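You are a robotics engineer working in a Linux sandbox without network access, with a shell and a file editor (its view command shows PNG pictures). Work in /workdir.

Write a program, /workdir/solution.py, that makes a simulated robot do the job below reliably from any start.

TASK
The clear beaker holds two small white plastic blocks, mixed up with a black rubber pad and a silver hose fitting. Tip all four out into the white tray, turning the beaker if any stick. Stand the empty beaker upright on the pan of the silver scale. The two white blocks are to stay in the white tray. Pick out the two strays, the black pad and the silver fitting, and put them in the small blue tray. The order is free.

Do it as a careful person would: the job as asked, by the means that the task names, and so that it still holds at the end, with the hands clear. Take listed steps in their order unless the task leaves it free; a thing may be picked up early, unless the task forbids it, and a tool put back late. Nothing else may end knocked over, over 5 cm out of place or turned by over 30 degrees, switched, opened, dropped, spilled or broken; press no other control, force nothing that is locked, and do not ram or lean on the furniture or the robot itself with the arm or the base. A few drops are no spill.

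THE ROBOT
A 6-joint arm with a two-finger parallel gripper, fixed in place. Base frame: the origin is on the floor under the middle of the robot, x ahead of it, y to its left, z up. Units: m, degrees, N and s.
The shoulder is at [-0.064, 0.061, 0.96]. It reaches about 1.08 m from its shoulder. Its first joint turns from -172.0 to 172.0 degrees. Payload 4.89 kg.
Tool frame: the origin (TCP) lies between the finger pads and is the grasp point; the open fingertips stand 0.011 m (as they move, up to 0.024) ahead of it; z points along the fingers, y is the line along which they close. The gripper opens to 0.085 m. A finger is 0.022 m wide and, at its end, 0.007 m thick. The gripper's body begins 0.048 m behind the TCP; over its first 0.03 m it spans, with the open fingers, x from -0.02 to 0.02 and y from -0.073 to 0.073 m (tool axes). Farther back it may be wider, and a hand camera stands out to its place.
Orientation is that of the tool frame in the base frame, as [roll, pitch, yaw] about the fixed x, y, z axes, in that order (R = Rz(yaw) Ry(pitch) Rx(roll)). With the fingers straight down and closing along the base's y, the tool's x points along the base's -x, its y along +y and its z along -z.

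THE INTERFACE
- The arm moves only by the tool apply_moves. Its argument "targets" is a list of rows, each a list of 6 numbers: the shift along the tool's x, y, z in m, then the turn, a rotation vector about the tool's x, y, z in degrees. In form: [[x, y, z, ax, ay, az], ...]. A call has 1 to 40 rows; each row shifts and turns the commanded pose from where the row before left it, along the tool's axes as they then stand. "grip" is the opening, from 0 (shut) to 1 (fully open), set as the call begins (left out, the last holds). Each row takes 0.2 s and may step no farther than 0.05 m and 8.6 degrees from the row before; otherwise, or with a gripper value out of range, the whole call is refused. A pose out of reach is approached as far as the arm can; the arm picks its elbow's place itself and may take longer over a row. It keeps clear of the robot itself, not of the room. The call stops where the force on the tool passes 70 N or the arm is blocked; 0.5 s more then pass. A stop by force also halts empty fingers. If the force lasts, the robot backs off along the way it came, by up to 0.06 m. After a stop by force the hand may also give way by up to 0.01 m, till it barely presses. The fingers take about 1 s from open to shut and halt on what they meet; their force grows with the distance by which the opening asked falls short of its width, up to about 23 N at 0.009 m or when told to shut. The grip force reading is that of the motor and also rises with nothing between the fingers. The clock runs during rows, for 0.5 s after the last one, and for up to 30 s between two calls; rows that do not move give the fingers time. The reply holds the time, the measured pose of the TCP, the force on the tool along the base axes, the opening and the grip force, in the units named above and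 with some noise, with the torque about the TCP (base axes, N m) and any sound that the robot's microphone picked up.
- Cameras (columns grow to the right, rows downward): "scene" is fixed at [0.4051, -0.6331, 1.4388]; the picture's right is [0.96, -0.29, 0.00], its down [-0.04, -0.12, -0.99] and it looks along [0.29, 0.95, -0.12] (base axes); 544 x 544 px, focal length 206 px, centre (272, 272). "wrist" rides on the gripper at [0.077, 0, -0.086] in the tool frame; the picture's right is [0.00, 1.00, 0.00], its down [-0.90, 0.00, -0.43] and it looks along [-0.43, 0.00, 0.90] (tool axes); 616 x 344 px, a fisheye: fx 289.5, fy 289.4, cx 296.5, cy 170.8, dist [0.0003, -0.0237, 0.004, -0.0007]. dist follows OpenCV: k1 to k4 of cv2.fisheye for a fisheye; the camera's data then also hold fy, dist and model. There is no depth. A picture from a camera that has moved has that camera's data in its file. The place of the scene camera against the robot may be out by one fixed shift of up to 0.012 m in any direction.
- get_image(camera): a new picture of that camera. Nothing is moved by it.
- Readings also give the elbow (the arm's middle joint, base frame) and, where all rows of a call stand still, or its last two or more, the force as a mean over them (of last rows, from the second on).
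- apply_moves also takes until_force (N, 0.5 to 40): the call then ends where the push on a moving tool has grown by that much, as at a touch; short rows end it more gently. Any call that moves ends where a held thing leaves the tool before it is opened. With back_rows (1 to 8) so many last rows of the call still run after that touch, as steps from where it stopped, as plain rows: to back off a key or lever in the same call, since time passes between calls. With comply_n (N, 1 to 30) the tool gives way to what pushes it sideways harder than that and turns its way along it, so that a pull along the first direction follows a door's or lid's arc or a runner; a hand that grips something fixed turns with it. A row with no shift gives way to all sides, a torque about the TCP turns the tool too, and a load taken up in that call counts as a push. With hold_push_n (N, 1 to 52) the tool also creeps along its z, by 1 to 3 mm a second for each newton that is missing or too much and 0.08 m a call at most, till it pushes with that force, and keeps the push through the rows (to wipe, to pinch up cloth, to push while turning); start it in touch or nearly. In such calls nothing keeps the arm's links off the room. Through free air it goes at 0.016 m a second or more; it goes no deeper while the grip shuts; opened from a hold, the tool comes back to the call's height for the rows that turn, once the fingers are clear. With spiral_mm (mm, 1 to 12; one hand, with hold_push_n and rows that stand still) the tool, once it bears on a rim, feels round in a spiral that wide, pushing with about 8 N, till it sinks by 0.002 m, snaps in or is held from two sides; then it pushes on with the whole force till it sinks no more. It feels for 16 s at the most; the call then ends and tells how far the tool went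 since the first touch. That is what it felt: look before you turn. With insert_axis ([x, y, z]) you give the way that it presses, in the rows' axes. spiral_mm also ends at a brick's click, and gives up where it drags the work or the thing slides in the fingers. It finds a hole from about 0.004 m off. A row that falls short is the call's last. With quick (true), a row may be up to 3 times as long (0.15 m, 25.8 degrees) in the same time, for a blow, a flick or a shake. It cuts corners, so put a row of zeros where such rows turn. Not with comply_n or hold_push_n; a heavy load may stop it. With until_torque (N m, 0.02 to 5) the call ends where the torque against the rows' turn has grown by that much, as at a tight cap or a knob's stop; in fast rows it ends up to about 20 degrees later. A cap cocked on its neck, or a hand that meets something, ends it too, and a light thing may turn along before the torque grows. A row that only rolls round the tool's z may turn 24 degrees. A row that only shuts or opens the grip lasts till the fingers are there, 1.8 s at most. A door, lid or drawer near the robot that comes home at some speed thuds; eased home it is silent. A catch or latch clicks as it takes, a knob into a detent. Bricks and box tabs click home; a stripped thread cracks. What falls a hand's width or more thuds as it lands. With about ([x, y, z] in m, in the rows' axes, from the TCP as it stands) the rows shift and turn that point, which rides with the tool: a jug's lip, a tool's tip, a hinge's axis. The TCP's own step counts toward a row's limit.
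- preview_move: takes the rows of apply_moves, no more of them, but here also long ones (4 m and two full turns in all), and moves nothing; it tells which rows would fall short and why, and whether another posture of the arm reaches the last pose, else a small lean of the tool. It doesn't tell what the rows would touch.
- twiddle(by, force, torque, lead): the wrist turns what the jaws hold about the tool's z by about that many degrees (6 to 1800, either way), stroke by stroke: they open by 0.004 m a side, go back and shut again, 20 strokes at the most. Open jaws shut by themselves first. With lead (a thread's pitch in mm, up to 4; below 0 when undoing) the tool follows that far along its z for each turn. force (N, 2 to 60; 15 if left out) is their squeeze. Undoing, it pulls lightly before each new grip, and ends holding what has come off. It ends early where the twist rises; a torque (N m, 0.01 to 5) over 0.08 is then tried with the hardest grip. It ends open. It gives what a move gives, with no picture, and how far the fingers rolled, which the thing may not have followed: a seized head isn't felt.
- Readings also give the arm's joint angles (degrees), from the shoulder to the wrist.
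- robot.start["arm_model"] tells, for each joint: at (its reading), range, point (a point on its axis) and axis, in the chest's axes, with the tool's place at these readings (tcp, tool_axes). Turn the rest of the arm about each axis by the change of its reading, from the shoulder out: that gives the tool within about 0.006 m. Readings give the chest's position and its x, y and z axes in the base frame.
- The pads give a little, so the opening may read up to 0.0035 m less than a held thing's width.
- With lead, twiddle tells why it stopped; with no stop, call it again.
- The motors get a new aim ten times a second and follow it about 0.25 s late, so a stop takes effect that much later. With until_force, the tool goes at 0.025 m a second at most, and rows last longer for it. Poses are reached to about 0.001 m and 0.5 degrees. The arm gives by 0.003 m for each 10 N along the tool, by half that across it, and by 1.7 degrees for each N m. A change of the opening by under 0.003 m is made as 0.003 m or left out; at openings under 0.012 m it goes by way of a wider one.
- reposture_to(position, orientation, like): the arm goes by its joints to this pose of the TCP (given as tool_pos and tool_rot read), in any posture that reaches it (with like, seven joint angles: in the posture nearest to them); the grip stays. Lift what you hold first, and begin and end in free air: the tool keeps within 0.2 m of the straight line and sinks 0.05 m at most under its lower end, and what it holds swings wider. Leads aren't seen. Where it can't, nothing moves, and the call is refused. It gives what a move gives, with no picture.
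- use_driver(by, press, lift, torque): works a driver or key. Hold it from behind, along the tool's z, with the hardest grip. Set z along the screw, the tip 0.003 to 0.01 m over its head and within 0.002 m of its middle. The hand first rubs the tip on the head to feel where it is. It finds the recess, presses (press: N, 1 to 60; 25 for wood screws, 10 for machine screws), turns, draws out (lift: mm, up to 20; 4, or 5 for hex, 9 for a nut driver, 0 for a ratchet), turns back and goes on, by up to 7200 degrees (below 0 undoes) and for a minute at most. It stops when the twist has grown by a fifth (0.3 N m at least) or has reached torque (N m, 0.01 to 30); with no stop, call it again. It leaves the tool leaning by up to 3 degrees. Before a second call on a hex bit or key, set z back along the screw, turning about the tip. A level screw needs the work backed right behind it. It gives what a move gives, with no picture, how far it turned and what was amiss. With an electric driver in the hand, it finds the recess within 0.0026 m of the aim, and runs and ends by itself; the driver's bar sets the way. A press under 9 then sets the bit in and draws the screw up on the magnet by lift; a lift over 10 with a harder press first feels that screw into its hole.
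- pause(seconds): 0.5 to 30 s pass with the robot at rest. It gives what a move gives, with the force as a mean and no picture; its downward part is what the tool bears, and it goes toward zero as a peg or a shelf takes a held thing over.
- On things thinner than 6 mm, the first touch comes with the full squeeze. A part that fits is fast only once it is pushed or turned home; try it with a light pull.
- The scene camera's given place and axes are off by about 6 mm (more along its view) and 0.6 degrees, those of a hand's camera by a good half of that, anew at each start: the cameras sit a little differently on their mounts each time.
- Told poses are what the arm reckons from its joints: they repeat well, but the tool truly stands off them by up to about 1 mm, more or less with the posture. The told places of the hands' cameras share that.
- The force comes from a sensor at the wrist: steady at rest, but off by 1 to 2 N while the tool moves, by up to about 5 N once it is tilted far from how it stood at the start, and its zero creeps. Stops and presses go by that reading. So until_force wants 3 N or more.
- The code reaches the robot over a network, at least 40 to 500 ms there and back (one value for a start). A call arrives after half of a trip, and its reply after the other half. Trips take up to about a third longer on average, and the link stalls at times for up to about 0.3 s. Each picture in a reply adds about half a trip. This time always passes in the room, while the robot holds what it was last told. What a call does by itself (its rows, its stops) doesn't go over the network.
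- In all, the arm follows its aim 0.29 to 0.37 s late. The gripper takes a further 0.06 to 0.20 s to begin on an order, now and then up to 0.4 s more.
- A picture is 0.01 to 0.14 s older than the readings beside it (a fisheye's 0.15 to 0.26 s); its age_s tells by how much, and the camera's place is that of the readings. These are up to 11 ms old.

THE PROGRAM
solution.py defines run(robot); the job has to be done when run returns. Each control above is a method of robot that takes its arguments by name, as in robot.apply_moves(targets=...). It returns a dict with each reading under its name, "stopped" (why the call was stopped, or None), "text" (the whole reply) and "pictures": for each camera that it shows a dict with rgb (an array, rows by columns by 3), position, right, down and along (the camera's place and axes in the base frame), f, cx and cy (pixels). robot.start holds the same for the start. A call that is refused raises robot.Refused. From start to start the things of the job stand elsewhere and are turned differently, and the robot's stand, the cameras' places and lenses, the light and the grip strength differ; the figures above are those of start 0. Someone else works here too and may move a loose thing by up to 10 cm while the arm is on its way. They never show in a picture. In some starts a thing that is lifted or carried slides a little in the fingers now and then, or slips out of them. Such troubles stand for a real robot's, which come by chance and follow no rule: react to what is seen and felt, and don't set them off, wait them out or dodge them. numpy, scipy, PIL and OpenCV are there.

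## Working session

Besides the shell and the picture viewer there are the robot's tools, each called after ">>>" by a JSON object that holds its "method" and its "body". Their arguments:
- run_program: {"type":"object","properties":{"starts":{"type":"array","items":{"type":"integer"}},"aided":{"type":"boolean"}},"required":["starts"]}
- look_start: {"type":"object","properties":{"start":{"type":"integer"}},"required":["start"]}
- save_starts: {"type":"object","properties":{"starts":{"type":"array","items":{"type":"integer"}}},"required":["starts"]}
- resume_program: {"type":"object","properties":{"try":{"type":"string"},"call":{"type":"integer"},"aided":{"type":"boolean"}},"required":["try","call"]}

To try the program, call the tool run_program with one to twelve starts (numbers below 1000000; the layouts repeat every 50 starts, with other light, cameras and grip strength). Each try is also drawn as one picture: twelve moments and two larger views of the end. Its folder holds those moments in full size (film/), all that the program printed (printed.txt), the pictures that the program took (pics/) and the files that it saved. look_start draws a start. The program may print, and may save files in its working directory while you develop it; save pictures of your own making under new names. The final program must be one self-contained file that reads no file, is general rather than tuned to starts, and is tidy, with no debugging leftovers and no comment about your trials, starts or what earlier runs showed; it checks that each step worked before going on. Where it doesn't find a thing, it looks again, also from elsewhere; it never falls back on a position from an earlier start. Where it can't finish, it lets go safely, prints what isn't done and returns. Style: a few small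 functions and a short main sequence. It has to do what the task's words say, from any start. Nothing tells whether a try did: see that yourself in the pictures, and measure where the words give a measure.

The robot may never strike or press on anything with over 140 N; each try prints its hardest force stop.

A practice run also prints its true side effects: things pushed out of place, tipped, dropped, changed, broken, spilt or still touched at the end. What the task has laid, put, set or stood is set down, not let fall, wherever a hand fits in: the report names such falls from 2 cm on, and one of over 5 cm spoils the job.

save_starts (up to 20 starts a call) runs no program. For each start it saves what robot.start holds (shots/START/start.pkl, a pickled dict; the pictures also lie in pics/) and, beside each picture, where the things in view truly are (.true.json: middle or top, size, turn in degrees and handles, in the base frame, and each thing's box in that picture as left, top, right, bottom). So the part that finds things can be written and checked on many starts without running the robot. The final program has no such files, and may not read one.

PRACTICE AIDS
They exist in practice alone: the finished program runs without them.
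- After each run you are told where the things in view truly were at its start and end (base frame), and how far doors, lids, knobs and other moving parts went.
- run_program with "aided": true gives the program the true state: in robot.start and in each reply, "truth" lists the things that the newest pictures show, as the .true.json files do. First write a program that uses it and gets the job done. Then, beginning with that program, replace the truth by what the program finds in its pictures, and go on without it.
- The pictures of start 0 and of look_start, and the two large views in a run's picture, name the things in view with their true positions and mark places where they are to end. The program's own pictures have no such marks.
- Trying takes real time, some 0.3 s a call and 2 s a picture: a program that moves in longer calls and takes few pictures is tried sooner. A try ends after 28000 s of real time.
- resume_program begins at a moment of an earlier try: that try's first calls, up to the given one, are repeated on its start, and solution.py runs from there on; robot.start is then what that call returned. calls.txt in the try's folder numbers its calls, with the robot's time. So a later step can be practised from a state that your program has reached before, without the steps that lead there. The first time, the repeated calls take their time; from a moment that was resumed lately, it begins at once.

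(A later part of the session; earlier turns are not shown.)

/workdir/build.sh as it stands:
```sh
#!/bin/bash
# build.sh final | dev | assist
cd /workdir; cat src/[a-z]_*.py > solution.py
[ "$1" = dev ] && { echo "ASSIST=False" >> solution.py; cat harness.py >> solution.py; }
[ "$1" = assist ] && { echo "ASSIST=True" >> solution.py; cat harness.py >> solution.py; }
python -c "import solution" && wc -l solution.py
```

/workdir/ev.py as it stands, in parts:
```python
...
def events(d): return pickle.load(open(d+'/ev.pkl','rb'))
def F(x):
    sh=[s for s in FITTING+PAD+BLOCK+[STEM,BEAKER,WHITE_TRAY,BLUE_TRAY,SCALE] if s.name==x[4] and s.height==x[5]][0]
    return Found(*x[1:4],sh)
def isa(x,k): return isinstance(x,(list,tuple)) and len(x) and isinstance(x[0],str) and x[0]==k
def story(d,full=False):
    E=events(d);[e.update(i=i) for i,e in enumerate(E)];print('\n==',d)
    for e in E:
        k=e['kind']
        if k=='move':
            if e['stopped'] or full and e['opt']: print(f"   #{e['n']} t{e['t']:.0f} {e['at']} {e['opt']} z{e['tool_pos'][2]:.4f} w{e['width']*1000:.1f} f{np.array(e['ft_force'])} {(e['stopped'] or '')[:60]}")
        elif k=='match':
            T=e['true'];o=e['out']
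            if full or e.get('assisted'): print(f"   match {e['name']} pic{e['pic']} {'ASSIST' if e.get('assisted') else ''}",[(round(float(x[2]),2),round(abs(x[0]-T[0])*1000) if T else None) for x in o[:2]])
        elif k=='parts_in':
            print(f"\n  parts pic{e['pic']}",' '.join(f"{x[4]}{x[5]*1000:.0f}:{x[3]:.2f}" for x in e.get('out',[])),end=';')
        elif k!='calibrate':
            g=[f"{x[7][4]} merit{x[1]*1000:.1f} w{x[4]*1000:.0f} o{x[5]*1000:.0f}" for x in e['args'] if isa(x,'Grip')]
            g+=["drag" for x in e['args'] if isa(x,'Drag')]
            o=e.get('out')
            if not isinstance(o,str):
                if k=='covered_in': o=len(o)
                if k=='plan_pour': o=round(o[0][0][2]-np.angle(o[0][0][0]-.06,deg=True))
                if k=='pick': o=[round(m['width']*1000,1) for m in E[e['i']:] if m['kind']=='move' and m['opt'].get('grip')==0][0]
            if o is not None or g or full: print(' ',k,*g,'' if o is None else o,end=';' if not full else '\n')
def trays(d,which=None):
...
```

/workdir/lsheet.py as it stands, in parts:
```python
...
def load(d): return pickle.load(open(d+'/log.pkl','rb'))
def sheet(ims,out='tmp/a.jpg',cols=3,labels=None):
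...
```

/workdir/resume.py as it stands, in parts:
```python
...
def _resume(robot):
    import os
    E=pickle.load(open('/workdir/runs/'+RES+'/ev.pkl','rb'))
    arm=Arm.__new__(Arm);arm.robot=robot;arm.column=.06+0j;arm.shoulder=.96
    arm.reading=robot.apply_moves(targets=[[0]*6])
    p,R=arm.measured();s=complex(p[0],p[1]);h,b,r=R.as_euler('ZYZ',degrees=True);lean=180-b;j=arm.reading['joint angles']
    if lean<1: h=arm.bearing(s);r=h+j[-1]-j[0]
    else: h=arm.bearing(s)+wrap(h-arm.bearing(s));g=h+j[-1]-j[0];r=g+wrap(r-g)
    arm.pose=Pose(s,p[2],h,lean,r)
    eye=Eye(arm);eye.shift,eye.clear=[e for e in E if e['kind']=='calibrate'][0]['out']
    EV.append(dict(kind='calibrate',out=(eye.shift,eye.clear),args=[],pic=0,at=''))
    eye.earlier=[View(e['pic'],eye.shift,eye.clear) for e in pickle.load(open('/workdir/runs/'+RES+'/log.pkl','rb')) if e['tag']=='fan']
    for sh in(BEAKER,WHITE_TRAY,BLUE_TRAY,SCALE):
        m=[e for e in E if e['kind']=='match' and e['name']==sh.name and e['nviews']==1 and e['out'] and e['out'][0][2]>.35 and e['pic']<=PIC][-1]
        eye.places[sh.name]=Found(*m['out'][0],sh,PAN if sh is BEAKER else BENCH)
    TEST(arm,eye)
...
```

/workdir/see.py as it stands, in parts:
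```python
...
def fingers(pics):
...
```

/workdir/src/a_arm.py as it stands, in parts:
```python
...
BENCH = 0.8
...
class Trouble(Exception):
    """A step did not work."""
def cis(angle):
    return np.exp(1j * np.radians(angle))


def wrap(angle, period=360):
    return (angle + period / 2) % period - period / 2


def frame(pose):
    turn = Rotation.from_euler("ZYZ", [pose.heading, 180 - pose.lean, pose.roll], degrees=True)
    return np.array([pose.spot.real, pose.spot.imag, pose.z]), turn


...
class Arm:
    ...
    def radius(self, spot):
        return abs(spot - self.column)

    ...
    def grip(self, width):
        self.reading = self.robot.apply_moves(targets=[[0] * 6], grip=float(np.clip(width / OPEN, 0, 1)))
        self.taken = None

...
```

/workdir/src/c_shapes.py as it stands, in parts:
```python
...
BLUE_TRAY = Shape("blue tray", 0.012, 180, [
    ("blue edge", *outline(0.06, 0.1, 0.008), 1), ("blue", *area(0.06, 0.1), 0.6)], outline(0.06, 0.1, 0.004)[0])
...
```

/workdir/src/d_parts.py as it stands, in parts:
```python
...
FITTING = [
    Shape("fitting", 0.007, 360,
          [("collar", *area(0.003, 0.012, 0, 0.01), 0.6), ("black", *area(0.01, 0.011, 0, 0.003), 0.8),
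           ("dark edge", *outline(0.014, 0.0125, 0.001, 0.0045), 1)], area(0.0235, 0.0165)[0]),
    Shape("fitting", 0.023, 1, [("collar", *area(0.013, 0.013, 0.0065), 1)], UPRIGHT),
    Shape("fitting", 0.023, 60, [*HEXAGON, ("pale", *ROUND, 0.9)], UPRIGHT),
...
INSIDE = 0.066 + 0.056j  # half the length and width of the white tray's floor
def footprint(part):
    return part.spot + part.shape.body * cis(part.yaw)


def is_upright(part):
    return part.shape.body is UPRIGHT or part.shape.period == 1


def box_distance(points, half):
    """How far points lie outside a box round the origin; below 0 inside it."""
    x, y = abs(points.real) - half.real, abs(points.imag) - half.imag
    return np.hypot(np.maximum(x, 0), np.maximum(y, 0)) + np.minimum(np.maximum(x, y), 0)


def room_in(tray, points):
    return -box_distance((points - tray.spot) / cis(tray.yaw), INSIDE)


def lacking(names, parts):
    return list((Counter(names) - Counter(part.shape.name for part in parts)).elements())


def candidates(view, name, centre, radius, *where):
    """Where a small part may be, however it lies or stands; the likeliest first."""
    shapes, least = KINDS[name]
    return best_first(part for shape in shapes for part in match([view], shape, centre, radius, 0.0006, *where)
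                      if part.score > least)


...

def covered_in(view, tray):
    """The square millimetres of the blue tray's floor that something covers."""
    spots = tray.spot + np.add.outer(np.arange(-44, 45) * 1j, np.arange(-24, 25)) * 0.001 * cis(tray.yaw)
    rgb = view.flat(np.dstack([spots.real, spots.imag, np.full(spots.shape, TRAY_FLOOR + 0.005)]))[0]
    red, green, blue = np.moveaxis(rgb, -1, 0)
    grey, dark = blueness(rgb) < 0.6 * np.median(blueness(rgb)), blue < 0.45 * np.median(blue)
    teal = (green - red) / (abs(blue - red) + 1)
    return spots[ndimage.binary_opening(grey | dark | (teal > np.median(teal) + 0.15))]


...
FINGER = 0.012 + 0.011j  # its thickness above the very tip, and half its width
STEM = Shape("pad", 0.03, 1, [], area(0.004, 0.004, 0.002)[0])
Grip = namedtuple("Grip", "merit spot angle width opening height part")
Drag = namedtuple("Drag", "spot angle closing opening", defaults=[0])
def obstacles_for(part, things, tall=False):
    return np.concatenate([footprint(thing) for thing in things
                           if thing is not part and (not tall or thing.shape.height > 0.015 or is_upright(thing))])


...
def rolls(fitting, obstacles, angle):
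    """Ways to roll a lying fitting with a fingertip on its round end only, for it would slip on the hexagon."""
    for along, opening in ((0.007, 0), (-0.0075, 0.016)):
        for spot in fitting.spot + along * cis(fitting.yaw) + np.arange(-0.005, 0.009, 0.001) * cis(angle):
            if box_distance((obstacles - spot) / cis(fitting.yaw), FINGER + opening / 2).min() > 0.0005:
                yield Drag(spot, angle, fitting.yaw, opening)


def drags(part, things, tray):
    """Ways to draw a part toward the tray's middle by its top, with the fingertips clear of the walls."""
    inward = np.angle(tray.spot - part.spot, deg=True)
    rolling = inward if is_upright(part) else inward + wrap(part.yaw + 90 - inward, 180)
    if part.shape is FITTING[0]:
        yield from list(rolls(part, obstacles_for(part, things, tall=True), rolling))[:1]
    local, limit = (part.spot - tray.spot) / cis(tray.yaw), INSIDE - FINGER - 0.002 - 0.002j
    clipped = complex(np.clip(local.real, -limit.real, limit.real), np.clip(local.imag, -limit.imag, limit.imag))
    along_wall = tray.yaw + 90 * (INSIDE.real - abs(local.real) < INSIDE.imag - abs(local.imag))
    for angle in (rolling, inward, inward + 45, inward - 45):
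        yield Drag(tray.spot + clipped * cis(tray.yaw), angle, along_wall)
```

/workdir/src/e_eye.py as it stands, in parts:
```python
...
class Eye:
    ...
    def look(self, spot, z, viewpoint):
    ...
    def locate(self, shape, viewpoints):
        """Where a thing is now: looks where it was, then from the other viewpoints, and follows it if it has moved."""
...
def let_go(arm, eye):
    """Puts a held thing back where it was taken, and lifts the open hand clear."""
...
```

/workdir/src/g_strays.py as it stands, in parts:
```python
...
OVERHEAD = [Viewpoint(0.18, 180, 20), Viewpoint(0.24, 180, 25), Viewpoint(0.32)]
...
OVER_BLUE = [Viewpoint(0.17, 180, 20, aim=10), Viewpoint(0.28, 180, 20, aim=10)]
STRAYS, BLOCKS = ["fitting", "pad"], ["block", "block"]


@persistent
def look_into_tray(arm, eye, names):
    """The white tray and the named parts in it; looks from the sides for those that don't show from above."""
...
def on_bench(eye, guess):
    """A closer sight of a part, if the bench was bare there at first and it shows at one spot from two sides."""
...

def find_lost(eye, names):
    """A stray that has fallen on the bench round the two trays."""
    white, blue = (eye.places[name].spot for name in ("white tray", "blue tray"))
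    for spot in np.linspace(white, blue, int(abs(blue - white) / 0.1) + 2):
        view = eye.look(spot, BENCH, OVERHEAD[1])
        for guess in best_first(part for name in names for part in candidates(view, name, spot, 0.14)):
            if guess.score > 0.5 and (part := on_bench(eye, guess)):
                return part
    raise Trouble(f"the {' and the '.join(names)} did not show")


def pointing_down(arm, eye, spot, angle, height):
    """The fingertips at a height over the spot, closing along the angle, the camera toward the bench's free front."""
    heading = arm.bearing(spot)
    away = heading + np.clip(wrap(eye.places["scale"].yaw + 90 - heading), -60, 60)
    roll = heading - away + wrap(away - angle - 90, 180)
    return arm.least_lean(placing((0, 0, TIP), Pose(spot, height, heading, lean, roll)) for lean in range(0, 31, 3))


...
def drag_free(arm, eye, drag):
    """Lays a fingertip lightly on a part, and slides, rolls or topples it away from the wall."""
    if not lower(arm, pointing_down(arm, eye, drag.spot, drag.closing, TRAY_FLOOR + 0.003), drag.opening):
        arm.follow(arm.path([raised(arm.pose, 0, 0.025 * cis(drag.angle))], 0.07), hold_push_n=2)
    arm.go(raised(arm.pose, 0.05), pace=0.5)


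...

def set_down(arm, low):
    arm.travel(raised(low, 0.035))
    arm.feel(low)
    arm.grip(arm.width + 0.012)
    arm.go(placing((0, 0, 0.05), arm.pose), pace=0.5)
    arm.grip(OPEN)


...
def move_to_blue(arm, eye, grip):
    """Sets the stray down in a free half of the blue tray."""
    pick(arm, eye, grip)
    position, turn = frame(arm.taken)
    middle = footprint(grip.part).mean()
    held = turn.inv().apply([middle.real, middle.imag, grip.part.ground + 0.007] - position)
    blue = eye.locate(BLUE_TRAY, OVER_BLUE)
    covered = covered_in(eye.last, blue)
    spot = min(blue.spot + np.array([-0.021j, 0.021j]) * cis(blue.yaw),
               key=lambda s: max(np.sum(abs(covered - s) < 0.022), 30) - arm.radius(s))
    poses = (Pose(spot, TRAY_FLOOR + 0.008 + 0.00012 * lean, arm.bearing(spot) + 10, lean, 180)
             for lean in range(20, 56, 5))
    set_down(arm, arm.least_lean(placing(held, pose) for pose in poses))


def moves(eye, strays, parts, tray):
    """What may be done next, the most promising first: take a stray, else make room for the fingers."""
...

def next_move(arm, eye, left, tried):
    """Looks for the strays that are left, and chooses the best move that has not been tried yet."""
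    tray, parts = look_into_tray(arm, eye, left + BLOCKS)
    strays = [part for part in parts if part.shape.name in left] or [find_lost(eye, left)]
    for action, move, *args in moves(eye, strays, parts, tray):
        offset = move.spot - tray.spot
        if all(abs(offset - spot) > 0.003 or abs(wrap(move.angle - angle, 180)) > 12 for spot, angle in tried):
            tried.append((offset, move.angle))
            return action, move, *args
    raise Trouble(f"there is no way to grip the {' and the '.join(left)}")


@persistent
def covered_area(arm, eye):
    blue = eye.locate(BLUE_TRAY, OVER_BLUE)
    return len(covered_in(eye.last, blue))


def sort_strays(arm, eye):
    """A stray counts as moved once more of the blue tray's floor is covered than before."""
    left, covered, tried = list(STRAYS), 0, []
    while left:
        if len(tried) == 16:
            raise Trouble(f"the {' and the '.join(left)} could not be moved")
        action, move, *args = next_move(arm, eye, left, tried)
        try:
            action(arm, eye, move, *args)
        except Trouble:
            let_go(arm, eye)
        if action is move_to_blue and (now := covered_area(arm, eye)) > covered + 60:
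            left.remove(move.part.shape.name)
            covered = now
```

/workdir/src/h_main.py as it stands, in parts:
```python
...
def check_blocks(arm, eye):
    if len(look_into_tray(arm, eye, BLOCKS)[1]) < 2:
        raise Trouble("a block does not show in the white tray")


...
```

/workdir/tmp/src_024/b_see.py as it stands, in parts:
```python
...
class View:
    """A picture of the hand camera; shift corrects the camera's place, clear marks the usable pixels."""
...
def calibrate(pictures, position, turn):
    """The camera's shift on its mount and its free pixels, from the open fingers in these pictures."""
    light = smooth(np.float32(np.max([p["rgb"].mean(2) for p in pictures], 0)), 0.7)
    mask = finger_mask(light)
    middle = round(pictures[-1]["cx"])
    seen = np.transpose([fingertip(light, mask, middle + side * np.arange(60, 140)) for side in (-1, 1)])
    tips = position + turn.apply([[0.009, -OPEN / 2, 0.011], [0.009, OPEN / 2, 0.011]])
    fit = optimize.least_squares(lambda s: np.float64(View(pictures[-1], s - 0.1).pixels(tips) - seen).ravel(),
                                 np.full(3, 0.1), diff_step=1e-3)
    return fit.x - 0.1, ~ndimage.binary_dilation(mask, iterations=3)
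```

View /workdir/tmp/a.jpg

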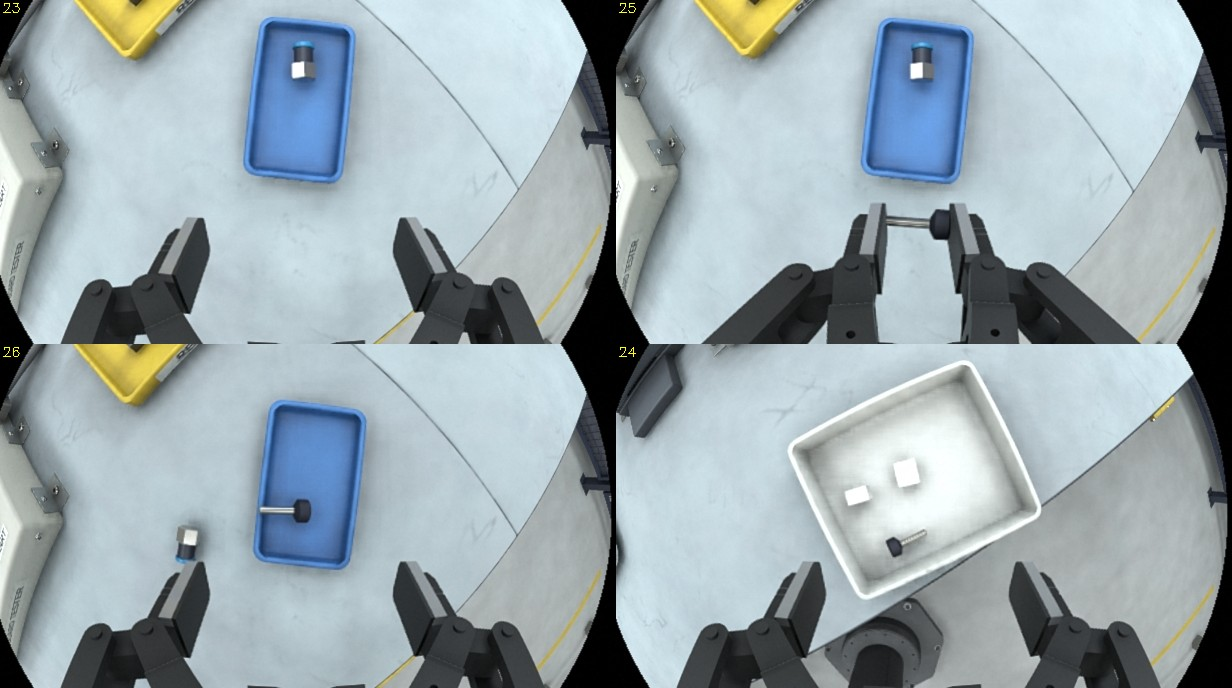

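```bash
cd /workdir && cat > t_blob.py <<'EOF'
from ev import *
import collections
rows=collections.Counter();allb=[]
for d in sorted(glob.glob('runs/02[1-9]*_start*')):
    try: E=events(d)
    except Exception: continue
    if not any(e['kind']=='covered_in' for e in E) or not any(e['kind']=='calibrate' for e in E): continue
    L=load(d);cal=[e for e in E if e['kind']=='calibrate'][0]['out'];out=[]
    for e in E:
        if e['kind']=='covered_in' and ('covered_area' in e['at'] or 'count' in e['at']):
            tray=F([x for x in e['args'] if isa(x,'Found')][0]);s=covered_in(View(L[e['pic']]['pic'],*cal),tray)
            q=(s-tray.spot)/cis(tray.yaw)*1000;m=np.zeros((89,49),bool);m[np.int32(q.imag+44.5),np.int32(q.real+24.5)]=1
            lab,n=ndimage.label(ndimage.binary_dilation(m,iterations=2));a=sorted((int(x) for x in ndimage.sum(m,lab,range(1,n+1))),reverse=True)
            if not out or a!=out[-1]: out.append(a)
    print(d[5:].replace('_start',':'),str(out[:4]).replace(' ',''),end='  ')
EOF
python t_blob.py; python ev.py p runs/027_start111 >/dev/null
```

```text
021:11 [[253],[325,240]]  021:12 [[173],[217,161]]  021:16 [[223],[221,183,8]]  021:22 [[214],[288,206]]  021:5 [[286],[302,196]]  021:6 [[220],[280,211]]  024:21 [[215],[305,210]]  024:23 [[172],[314,167]]  024:24 [[223],[298,221]]  024:25 [[234],[305,224]]  024:26 [[],[303],[305],[303]]  024:27 [[],[226],[295,221]]  024:28 [[298],[298,207]]  024:29 [[276],[269,194]]  025:30 [[216],[296,218]]  025:31 [[179],[307,165]]  025:32 [[224],[217,179]]  025:33 [[204],[284,200]]  025:34 [[],[304],[297],[302]]  025:35 [[221],[324,214]]  025:36 [[219],[302,216]]  025:37 [[227],[326,219]]  025:38 [[159],[290,152]]  025:39 [[227],[335,215]]  026:34 [[205],[285,204]]  026:50 [[282],[284,192]]  026:51 [[219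],[286,213]]  026:52 [[318],[320,205]]  026:53 [[173],[300,149]]  026:57 [[],[303],[302,200]]  026:58 [[216],[220],[294,208]]  026:59 [[214],[277,207]]  026:60 [[202],[276,198]]  026:63 [[218],[275,211]]  026:64 [[208],[300,202]]  026:70 [[204],[211,203]]  027:104 [[174],[308,167]]  027:105 [[288],[197],[209],[206]]  027:106 [[222],[281,211]]  027:111 [[319],[319,213]]  027:112 [[232],[308,211]]  027:115 [[160],[279,150]]  027:116 [[266],[264,221]]  027:117 [[160],[279,158]]  027:118 [[176],[322,174]]  027:119 [[282],[283,192]]  027:121 [[220],[314,216]]  027:122 [[216],[315,211]]  
```

View /workdir/tmp/a.jpg

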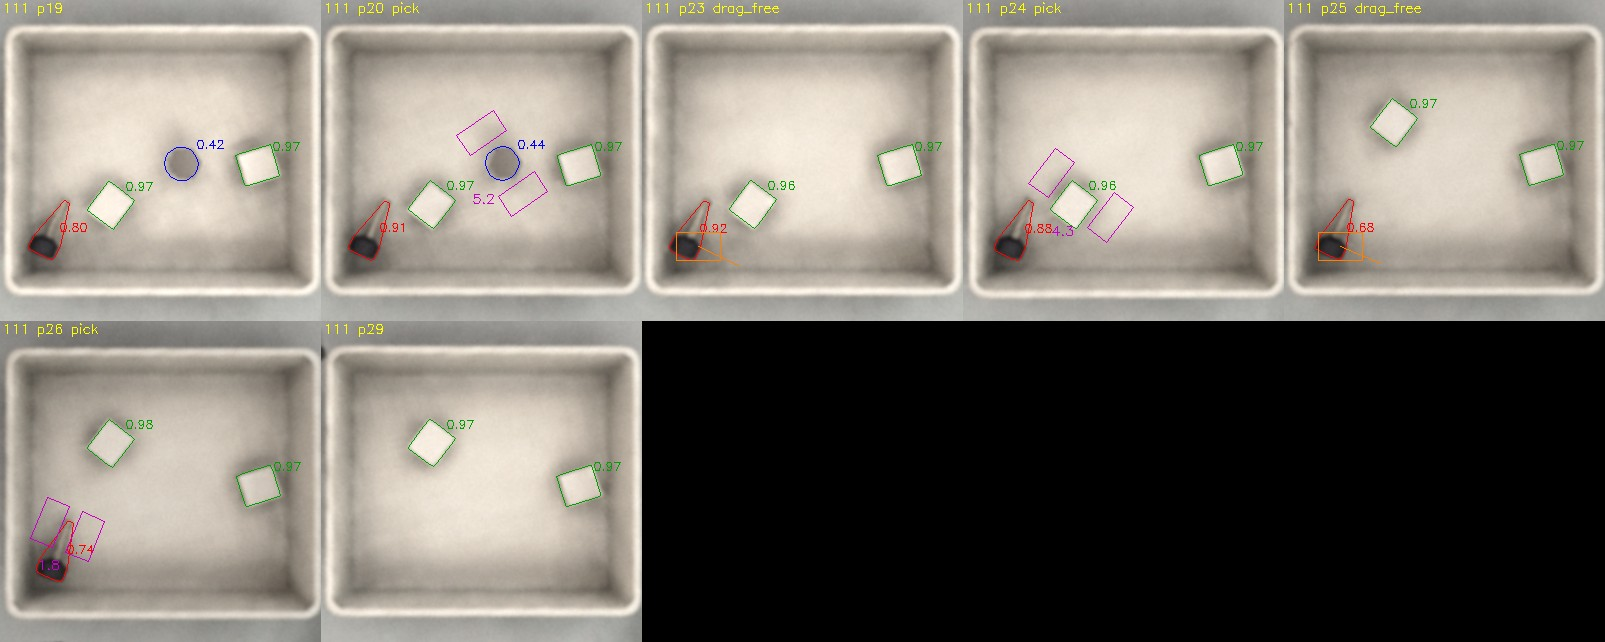

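```bash
cd /workdir && rm -rf tmp/src_027 && cp -r src tmp/src_027 && python - <<'EOF'
def sub(path, old, new):
    s=open(path).read(); assert s.count(old)==1,(path,old,s.count(old)); open(path,'w').write(s.replace(old,new))
def between(path,a,b=None):
    s=open(path).read(); return s[s.index(a):s.index(b) if b else None]
D,G='src/d_parts.py','src/g_strays.py'
sub(D,between(D,'def room_in','def lacking'),'''def within(thing, points):
    """Points in a thing's own frame."""
    return (points - thing.spot) / cis(thing.yaw)


def room_in(tray, points):
    return -box_distance(within(tray, points), INSIDE)


''')
sub(D,'''def covered_in(view, tray):
    """The square millimetres of the blue tray's floor that something covers."""''','''def covered_in(view, tray):
    """The patches of the blue tray's floor that something covers, each as the spots of its square millimetres."""''')
sub(D,'''    return spots[ndimage.binary_opening(grey | dark | (teal > np.median(teal) + 0.15))]
''','''    covered = ndimage.binary_opening(grey | dark | (teal > np.median(teal) + 0.15))
    labels, count = ndimage.label(ndimage.binary_dilation(covered, iterations=2))
    return [patch for label in range(count) if len(patch := spots[covered & (labels == label + 1)]) > 100]
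''')
sub(D,between(D,'def drags'),'''def off_walls(tray, spot):
    """The nearest spot at which the shut fingers keep clear of the white tray's walls."""
    local, limit = within(tray, spot), INSIDE - FINGER - 0.002 - 0.002j
    clipped = complex(np.clip(local.real, -limit.real, limit.real), np.clip(local.imag, -limit.imag, limit.imag))
    return tray.spot + clipped * cis(tray.yaw)


def drags(part, things, tray):
    """Ways to draw a part toward the tray's middle by its top, first the way that it rolls."""
    start, local = off_walls(tray, part.spot), within(tray, part.spot)
    inward = np.angle(tray.spot - part.spot, deg=True)
    rolling = inward if is_upright(part) else inward + wrap(part.yaw + 90 - inward, 180)
    angles = [np.angle(off_walls(tray, start + STROKE * cis(angle)) - start, deg=True)
              for angle in (rolling, inward, inward + 45, inward - 45)]
    if part.shape is FITTING[0]:
        yield from list(rolls(part, obstacles_for(part, things, tall=True), angles[0]))[:1]
    along_wall = tray.yaw + 90 * (INSIDE.real - abs(local.real) < INSIDE.imag - abs(local.imag))
    yield from (Drag(start, angle, along_wall) for angle in angles)
''')
sub(D,'STEM = Shape','STROKE = 0.025  # the length of a drag\nSTEM = Shape')
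sub(G,'0.025 * cis(drag.angle)','STROKE * cis(drag.angle)')
sub(G,between(G,'def find_lost','def pointing_down'),'''def find_lost(eye):
    """A stray that has fallen on the bench round the two trays."""
    white, blue = eye.places["white tray"], eye.places["blue tray"]
    for spot in np.linspace(white.spot, blue.spot, int(abs(blue.spot - white.spot) / 0.1) + 2):
        view = eye.look(spot, BENCH, OVERHEAD[1])
        for guess in best_first(part for name in STRAYS for part in candidates(view, name, spot, 0.14)):
            outside = box_distance(within(blue, guess.spot), 0.03 + 0.05j) > 0
            if outside and guess.score > 0.5 and (part := on_bench(eye, guess)):
                return part
    raise Trouble("a stray shows neither in a tray nor on the bench")


''')
sub(G,'''def set_down(arm, low):
''','''def set_down(arm, low):
    """Opens only a little, for the blue tray is hardly wider than the fingers."""
''')
sub(G,'arm.grip(arm.width + 0.012)','arm.grip(max(arm.width + 0.006, 0.02))')
sub(G,'''    middle = footprint(grip.part).mean()
''','''    along = grip.part.shape.body.real
    middle = grip.part.spot + (along.min() + along.max()) / 2 * cis(grip.part.yaw)
''')
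sub(G,'''key=lambda s: max(np.sum(abs(covered - s) < 0.022), 30) - arm.radius(s))''','''key=lambda s: max(sum(np.sum(abs(patch - s) < 0.022) for patch in covered), 30) - arm.radius(s))''')
sub(G,between(G,'def next_move'),'''def next_move(arm, eye, left, tried):
    """Looks for the strays that are left, and chooses the best move that has not been tried yet."""
    tray, parts = look_into_tray(arm, eye, left + BLOCKS)
    strays = [part for part in parts if part.shape.name in left] or [find_lost(eye)]
    for action, move, *args in moves(eye, strays, parts, tray):
        local = within(tray, move.spot)
        if all(abs(local - spot) > 0.003 or abs(wrap(move.angle - angle, 180)) > 12 for spot, angle in tried):
            tried.append((local, move.angle))
            return action, move, *args
    raise Trouble(f"there is no way to grip the {strays[0].shape.name}")


@persistent
def count_in_blue(arm, eye):
    """How many parts lie in the blue tray; two that touch make one large patch."""
    blue = eye.locate(BLUE_TRAY, OVER_BLUE)
    return sum(1 + (len(patch) > 360) for patch in covered_in(eye.last, blue))


def sort_strays(arm, eye):
    left, count, tried = STRAYS, 0, []
    while count < len(STRAYS):
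        if len(tried) == MOVES:
            raise Trouble("a stray could not be moved")
        action, move, *args = next_move(arm, eye, left, tried)
        try:
            action(arm, eye, move, *args)
        except Trouble:
            let_go(arm, eye)
        if action is move_to_blue:
            before, count = count, count_in_blue(arm, eye)
            left = lacking(STRAYS, [move.part]) if count > before else left
''')
sub(G,'STRAYS, BLOCKS = ["fitting", "pad"], ["block", "block"]\n','STRAYS, BLOCKS = ["fitting", "pad"], ["block", "block"]\nMOVES = 16  # the most picks and drags that the sorting may take\n')
EOF
sed -i "s/if k=='covered_in': o=len(o)/if k=='covered_in': o=[len(x) for x in o] if isinstance(o,list) else len(o)/" ev.py
./build.sh dev && awk 'length>120{print FILENAME":"NR": "length}' src/*.py; cat mkres.py
```

```text
1032 solution.py
# mkres.py RUN [k] [testfile]: solution.py that resumes at the k-th parts_in picture; prints the call number
import sys,pickle,subprocess,re
run=sys.argv[1];k=int(sys.argv[2]) if len(sys.argv)>2 else 0
E=pickle.load(open(f'runs/{run}/ev.pkl','rb'));L=pickle.load(open(f'runs/{run}/log.pkl','rb'))
pic=[e for e in E if e['kind']=='parts_in'][k]['pic']
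lines=[l for l in open(f'runs/{run}/calls.txt') if 'get_image' in l]
subprocess.run(['./build.sh','dev'])
test=open(sys.argv[3]).read() if len(sys.argv)>3 else 'def TEST(arm,eye):\n    sort_strays(arm,eye);check_blocks(arm,eye);print("done")\n'
open('solution.py','a').write(f'\nRES={run!r};PIC={pic}\n'+test+open('resume.py').read())
print(lines[pic].strip()[:60])
```

```bash
cd /workdir && sed -i 's/\.earlier/.first_sweep/g' resume.py && cat resume.py && python mkres.py 027_start105 2
```

```text
# ---- resume harness: RES=(dir, function)
def _resume(robot):
    import os
    E=pickle.load(open('/workdir/runs/'+RES+'/ev.pkl','rb'))
    arm=Arm.__new__(Arm);arm.robot=robot;arm.column=.06+0j;arm.shoulder=.96
    arm.reading=robot.apply_moves(targets=[[0]*6])
    p,R=arm.measured();s=complex(p[0],p[1]);h,b,r=R.as_euler('ZYZ',degrees=True);lean=180-b;j=arm.reading['joint angles']
    if lean<1: h=arm.bearing(s);r=h+j[-1]-j[0]
    else: h=arm.bearing(s)+wrap(h-arm.bearing(s));g=h+j[-1]-j[0];r=g+wrap(r-g)
    arm.pose=Pose(s,p[2],h,lean,r)
    eye=Eye(arm);eye.shift,eye.clear=[e for e in E if e['kind']=='calibrate'][0]['out']
    EV.append(dict(kind='calibrate',out=(eye.shift,eye.clear),args=[],pic=0,at=''))
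    eye.first_sweep=[View(e['pic'],eye.shift,eye.clear) for e in pickle.load(open('/workdir/runs/'+RES+'/log.pkl','rb')) if e['tag']=='fan']
    for sh in(BEAKER,WHITE_TRAY,BLUE_TRAY,SCALE):
        m=[e for e in E if e['kind']=='match' and e['name']==sh.name and e['nviews']==1 and e['out'] and e['out'][0][2]>.35 and e['pic']<=PIC][-1]
        eye.places[sh.name]=Found(*m['out'][0],sh,PAN if sh is BEAKER else BENCH)
    TEST(arm,eye)
_run=_resume
1032 solution.py
112 274.2 s get_image
```

>>> {"method": "resume_program", "body": {"try": "027_start105", "call": 112}}

```text
start 105: the program ran to its end; ended at 349 s after 35 calls; force stops 0; side effects: none; picture: runs/028_start105/film.png
truly, at the start (base frame, m): lab beaker middle [0.542, 0.176, 0.847], turned 141.0 degrees; weighing tray middle [0.634, 0.008, 0.817], turned 127.0 degrees; bench scale pan top [0.521, 0.493, 0.818], turned -45.0 degrees; weighing tray top [0.634, 0.008, 0.804], turned 127.0 degrees; spacer tray middle [0.964, -0.18, 0.807], turned 83.0 degrees
truly, at the end (base frame, m): lab beaker middle [0.524, 0.492, 0.865], turned -163.0 degrees; weighing tray middle [0.634, 0.009, 0.817], turned 127.0 degrees; bench scale pan top [0.521, 0.493, 0.818], turned -45.0 degrees; guide block middle [0.615, 0.045, 0.813], turned 175.0 degrees; weighing tray top [0.634, 0.009, 0.804], turned 127.0 degrees; guide block middle [0.636, 0.015, 0.809], turned 26.0 degrees; spare clamp pad middle [0.947, -0.176, 0.809], turned -171.0 degrees; spacer tray middle [0.963, -0.181, 0.807], turned 83.0 degrees; hose fitting middle [0.985, -0.183, 0.811], turned -91.0 degrees; tester power switch middle [0.8, 0.232, 0.864], turned to 60.0 degrees (shut 0.0, open 60.0); reset button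 middle [0.884, 0.113, 0.86], slid to -0.0 (shut 0.0, open 0.004); mode dial middle [0.849, 0.184, 0.864], turned to 0.0 degrees (shut 0.0, open 120.0); emergency stop button middle [0.965, 0.124, 0.878], slid to 0.0 (shut 0.0, open 0.008); bench scale tare button middle [0.486, 0.38, 0.819], slid to -0.0 (shut 0.0, open 0.002)
truly, parts that move: bench scale tare button slides from 0 (shut) to 2 (open) mm: -0 at the start, -0 to -0 on the way, -0 at the end; printer switch turns from 0 (shut) to 60 (open) degrees: 60 at the start, 60 to 60 on the way, 60 at the end; print button slides from 0 (shut) to 4 (open) mm: -0 at the start, -0 to -0 on the way, -0 at the end; reset button slides from 0 (shut) to 4 (open) mm: -0 at the start, -0 to -0 on the way, -0 at the end; emergency stop button slides from 0 (shut) to 8 (open) mm: 0 at the start, 0 to 0 on the way, 0 at the end; mode dial turns from 0 (shut) to 120 (open) degrees: 0 at the start, 0 to 0 on the way, 0 at the end; tester power switch turns from 0 (shut) to 60 (open) degrees: 60 at the start, 60 to 60 on the way, 60 at the end; alcohol dispenser dish slides from 0 (shut) to 12 (open) mm: -0 at the start, -0 to -0 on the way, -0 at the end
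done
```

```bash
cd /workdir && python ev.py x runs/028_start105 | cut -c1-200 | grep -v "^$"; cat > tmp/test.py <<'EOF'
def TEST(arm,eye):
    arm.taken=None;sort_strays(arm,eye);check_blocks(arm,eye);print("done")
EOF
python mkres.py 027_start105 3 tmp/test.py
```

```text
== runs/028_start105
  parts pic0 pad6:0.93 block10:0.96 block17:0.95;
  parts pic1 pad6:0.93 block10:0.96 block17:0.95;
  parts pic2 pad6:0.93 block10:0.96 block17:0.95;
  parts pic3 pad6:0.93 block10:0.96 block17:0.95;  pick pad merit2.9 w30 o39 30.5;  covered_in [282];  covered_in [294, 189];
  parts pic6 block10:0.97 block17:0.96;
1032 solution.py
136 327.4 s get_image
```

>>> {"method": "resume_program", "body": {"try": "027_start105", "call": 136}}

```text
start 105: the program ran to its end; ended at 454 s after 55 calls; force stops 0; side effects: none; picture: runs/029_start105/film.png
truly, at the start (base frame, m): lab beaker middle [0.542, 0.176, 0.847], turned 141.0 degrees; weighing tray middle [0.634, 0.008, 0.817], turned 127.0 degrees; bench scale pan top [0.521, 0.493, 0.818], turned -45.0 degrees; weighing tray top [0.634, 0.008, 0.804], turned 127.0 degrees; spacer tray middle [0.964, -0.18, 0.807], turned 83.0 degrees
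truly, at the end (base frame, m): lab beaker middle [0.524, 0.492, 0.865], turned -163.0 degrees; weighing tray middle [0.634, 0.009, 0.817], turned 127.0 degrees; bench scale pan top [0.521, 0.493, 0.818], turned -45.0 degrees; guide block middle [0.615, 0.045, 0.813], turned 128.0 degrees; weighing tray top [0.634, 0.009, 0.804], turned 127.0 degrees; guide block middle [0.636, 0.015, 0.809], turned 26.0 degrees; spare clamp pad middle [0.923, -0.192, 0.819], turned 140.0 degrees; spacer tray middle [0.939, -0.184, 0.807], turned 81.0 degrees; hose fitting middle [0.964, -0.187, 0.811], turned 88.0 degrees; tester power switch middle [0.8, 0.232, 0.864], turned to 60.0 degrees (shut 0.0, open 60.0); reset button middle [0.884, 0.113, 0.86], slid to -0.0 (shut 0.0, open 0.004); mode dial middle [0.849, 0.184, 0.864], turned to 0.0 degrees (shut 0.0, open 120.0); emergency stop button middle [0.965, 0.124, 0.878], slid to 0.0 (shut 0.0, open 0.008); bench scale tare button middle [0.486, 0.38, 0.819], slid to -0.0 (shut 0.0, open 0.002)
truly, parts that move: tester power switch turns from 0 (shut) to 60 (open) degrees: 60 at the start, 60 to 60 on the way, 60 at the end; reset button slides from 0 (shut) to 4 (open) mm: -0 at the start, -0 to -0 on the way, -0 at the end; mode dial turns from 0 (shut) to 120 (open) degrees: 0 at the start, 0 to 0 on the way, 0 at the end; emergency stop button slides from 0 (shut) to 8 (open) mm: 0 at the start, 0 to 0 on the way, 0 at the end; bench scale tare button slides from 0 (shut) to 2 (open) mm: -0 at the start, -0 to -0 on the way, -0 at the end; inner cupboard door turns from 0 (shut) to 105 (open) degrees: 0 at the start, 0 to 0 on the way, 0 at the end; print button slides from 0 (shut) to 4 (open) mm: -0 at the start, -0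 to -0 on the way, -0 at the end; printer switch turns from 0 (shut) to 60 (open) degrees: 60 at the start, 60 to 60 on the way, 60 at the end
done
```

```bash
cd /workdir && python ev.py x runs/029_start105 | sed -E -e 's/np.float64//g; s/np.complex128//g; s/(\.[0-9]{3})[0-9]+/\1/g' | cut -c1-420 | grep -v "^$" | tail -4; cat > t_x.py <<'EOF'
from ev import *
d='runs/029_start105';E=events(d);L=load(d)
ks=[e['pic'] for e in E if e['kind']=='covered_in']
sheet([np.ascontiguousarray(L[k]['pic']['rgb'][:240,150:450]) for k in ks],'tmp/a.jpg',4,[str(k) for k in ks])
EOF
python t_x.py; python mkres.py 027_start111 2 tmp/test.py
```

```text
  parts pic1 block10:0.96 block17:0.95;
  parts pic2 block10:0.96 block17:0.95;
  parts pic3 block10:0.96 block17:0.95;  find_lost ('Found', (0.890-0.080j), (77.711), (0.882), 'fitting', 0.007);  on_bench ('Found', (0.890-0.080j), (77.711), (0.882), 'fitting', 0.007);  pick fitting merit5.3 w15 o24 16.1;  covered_in [147];  covered_in [303, 140];
  parts pic12 block10:0.97 block17:0.95;
1032 solution.py
102 257.7 s get_image
```

View /workdir/tmp/a.jpg

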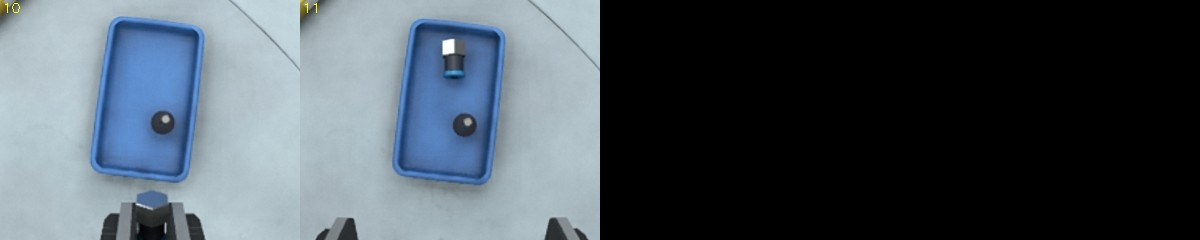

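```bash
cd /workdir && sed -i 's/(labels == label + 1)\]) > 100\]/(labels == label + 1)]) > 80]/' src/d_parts.py && grep -n "> 80" src/d_parts.py && python mkres.py 027_start111 2 tmp/test.py
```

```text
86:    return [patch for label in range(count) if len(patch := spots[covered & (labels == label + 1)]) > 80]
1032 solution.py
102 257.7 s get_image
```

>>> {"method": "resume_program", "body": {"try": "027_start111", "call": 102}}

```text
start 111: the program ran to its end; ended at 455 s after 80 calls; force stops 0; side effects: none; picture: runs/030_start111/film.png
truly, at the start (base frame, m): lab beaker middle [0.691, 0.128, 0.847], turned 175.0 degrees; weighing tray middle [0.767, -0.047, 0.817], turned 28.0 degrees; bench scale pan top [0.588, 0.56, 0.818], turned -45.0 degrees; weighing tray top [0.767, -0.047, 0.804], turned 28.0 degrees; spacer tray middle [1.028, -0.263, 0.807], turned -120.0 degrees
truly, at the end (base frame, m): lab beaker middle [0.592, 0.559, 0.865], turned -149.0 degrees; weighing tray middle [0.77, -0.043, 0.817], turned 27.0 degrees; bench scale pan top [0.588, 0.56, 0.818], turned -45.0 degrees; guide block middle [0.812, -0.019, 0.809], turned -170.0 degrees; weighing tray top [0.77, -0.043, 0.804], turned 27.0 degrees; guide block middle [0.755, -0.071, 0.809], turned 155.0 degrees; spare clamp pad middle [1.016, -0.251, 0.809], turned -86.0 degrees; spacer tray middle [1.028, -0.263, 0.807], turned -120.0 degrees; hose fitting middle [1.029, -0.278, 0.811], turned 93.0 degrees; reset button middle [0.884, 0.113, 0.86], slid to -0.0 (shut 0.0, open 0.004); start button middle [0.925, 0.072, 0.86], slid to -0.0 (shut 0.0, open 0.004); mode dial middle [0.849, 0.184, 0.864], turned to 0.0 degrees (shut 0.0, open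 120.0); tester power switch middle [0.8, 0.232, 0.864], turned to 60.0 degrees (shut 0.0, open 60.0); emergency stop button middle [0.965, 0.124, 0.878], slid to 0.0 (shut 0.0, open 0.008); plug-in relay middle [1.061, -0.064, 0.81], turned 135.0 degrees; relay tray middle [1.089, -0.071, 0.809], turned 135.0 degrees
truly, parts that move: printer switch turns from 0 (shut) to 60 (open) degrees: 60 at the start, 60 to 60 on the way, 60 at the end; print button slides from 0 (shut) to 4 (open) mm: -0 at the start, -0 to -0 on the way, -0 at the end; bench scale tare button slides from 0 (shut) to 2 (open) mm: -0 at the start, -0 to -0 on the way, -0 at the end; start button slides from 0 (shut) to 4 (open) mm: -0 at the start, -0 to -0 on the way, -0 at the end; emergency stop button slides from 0 (shut) to 8 (open) mm: 0 at the start, 0 to 0 on the way, 0 at the end; alcohol dispenser dish slides from 0 (shut) to 12 (open) mm: -0 at the start, -0 to -0 on the way, -0 at the end; tester power switch turns from 0 (shut) to 60 (open) degrees: 60 at the start, 60 to 60 on the way, 60 at the end; ioniser switch turns from 0 (shut) to 60 (open) degrees: 0 at the start, 0 to 0 on the way, 0 at the end
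done
```

```bash
cd /workdir && python ev.py x runs/030_start111 | sed -E -e 's/stopped in row [0-9]*: the force on the tool changed by as much/touch/g' | grep -E "pick|drag|cover" | cut -c1-220; ./build.sh dev
```

```text
  parts pic3 pad6:0.91 block10:0.97 block10:0.96;  move_aside block merit4.4 w16 o25 ;  pick block merit4.4 w16 o25 15.9;
  parts pic7 pad6:0.79 block10:0.97 block10:0.97;  drag_free drag ;   #42 t360 TEST/sort_strays/drag_free/lower/feel/follow {'until_force': 4} z0.8429 w0.0 f[-0.4  0.2  2.1] touch 
  parts pic11 pad6:0.91 block10:0.97 block10:0.96;  pick pad merit1.9 w3 o7 4.8;  covered_in [318];  covered_in [320, 222];
1032 solution.py
```

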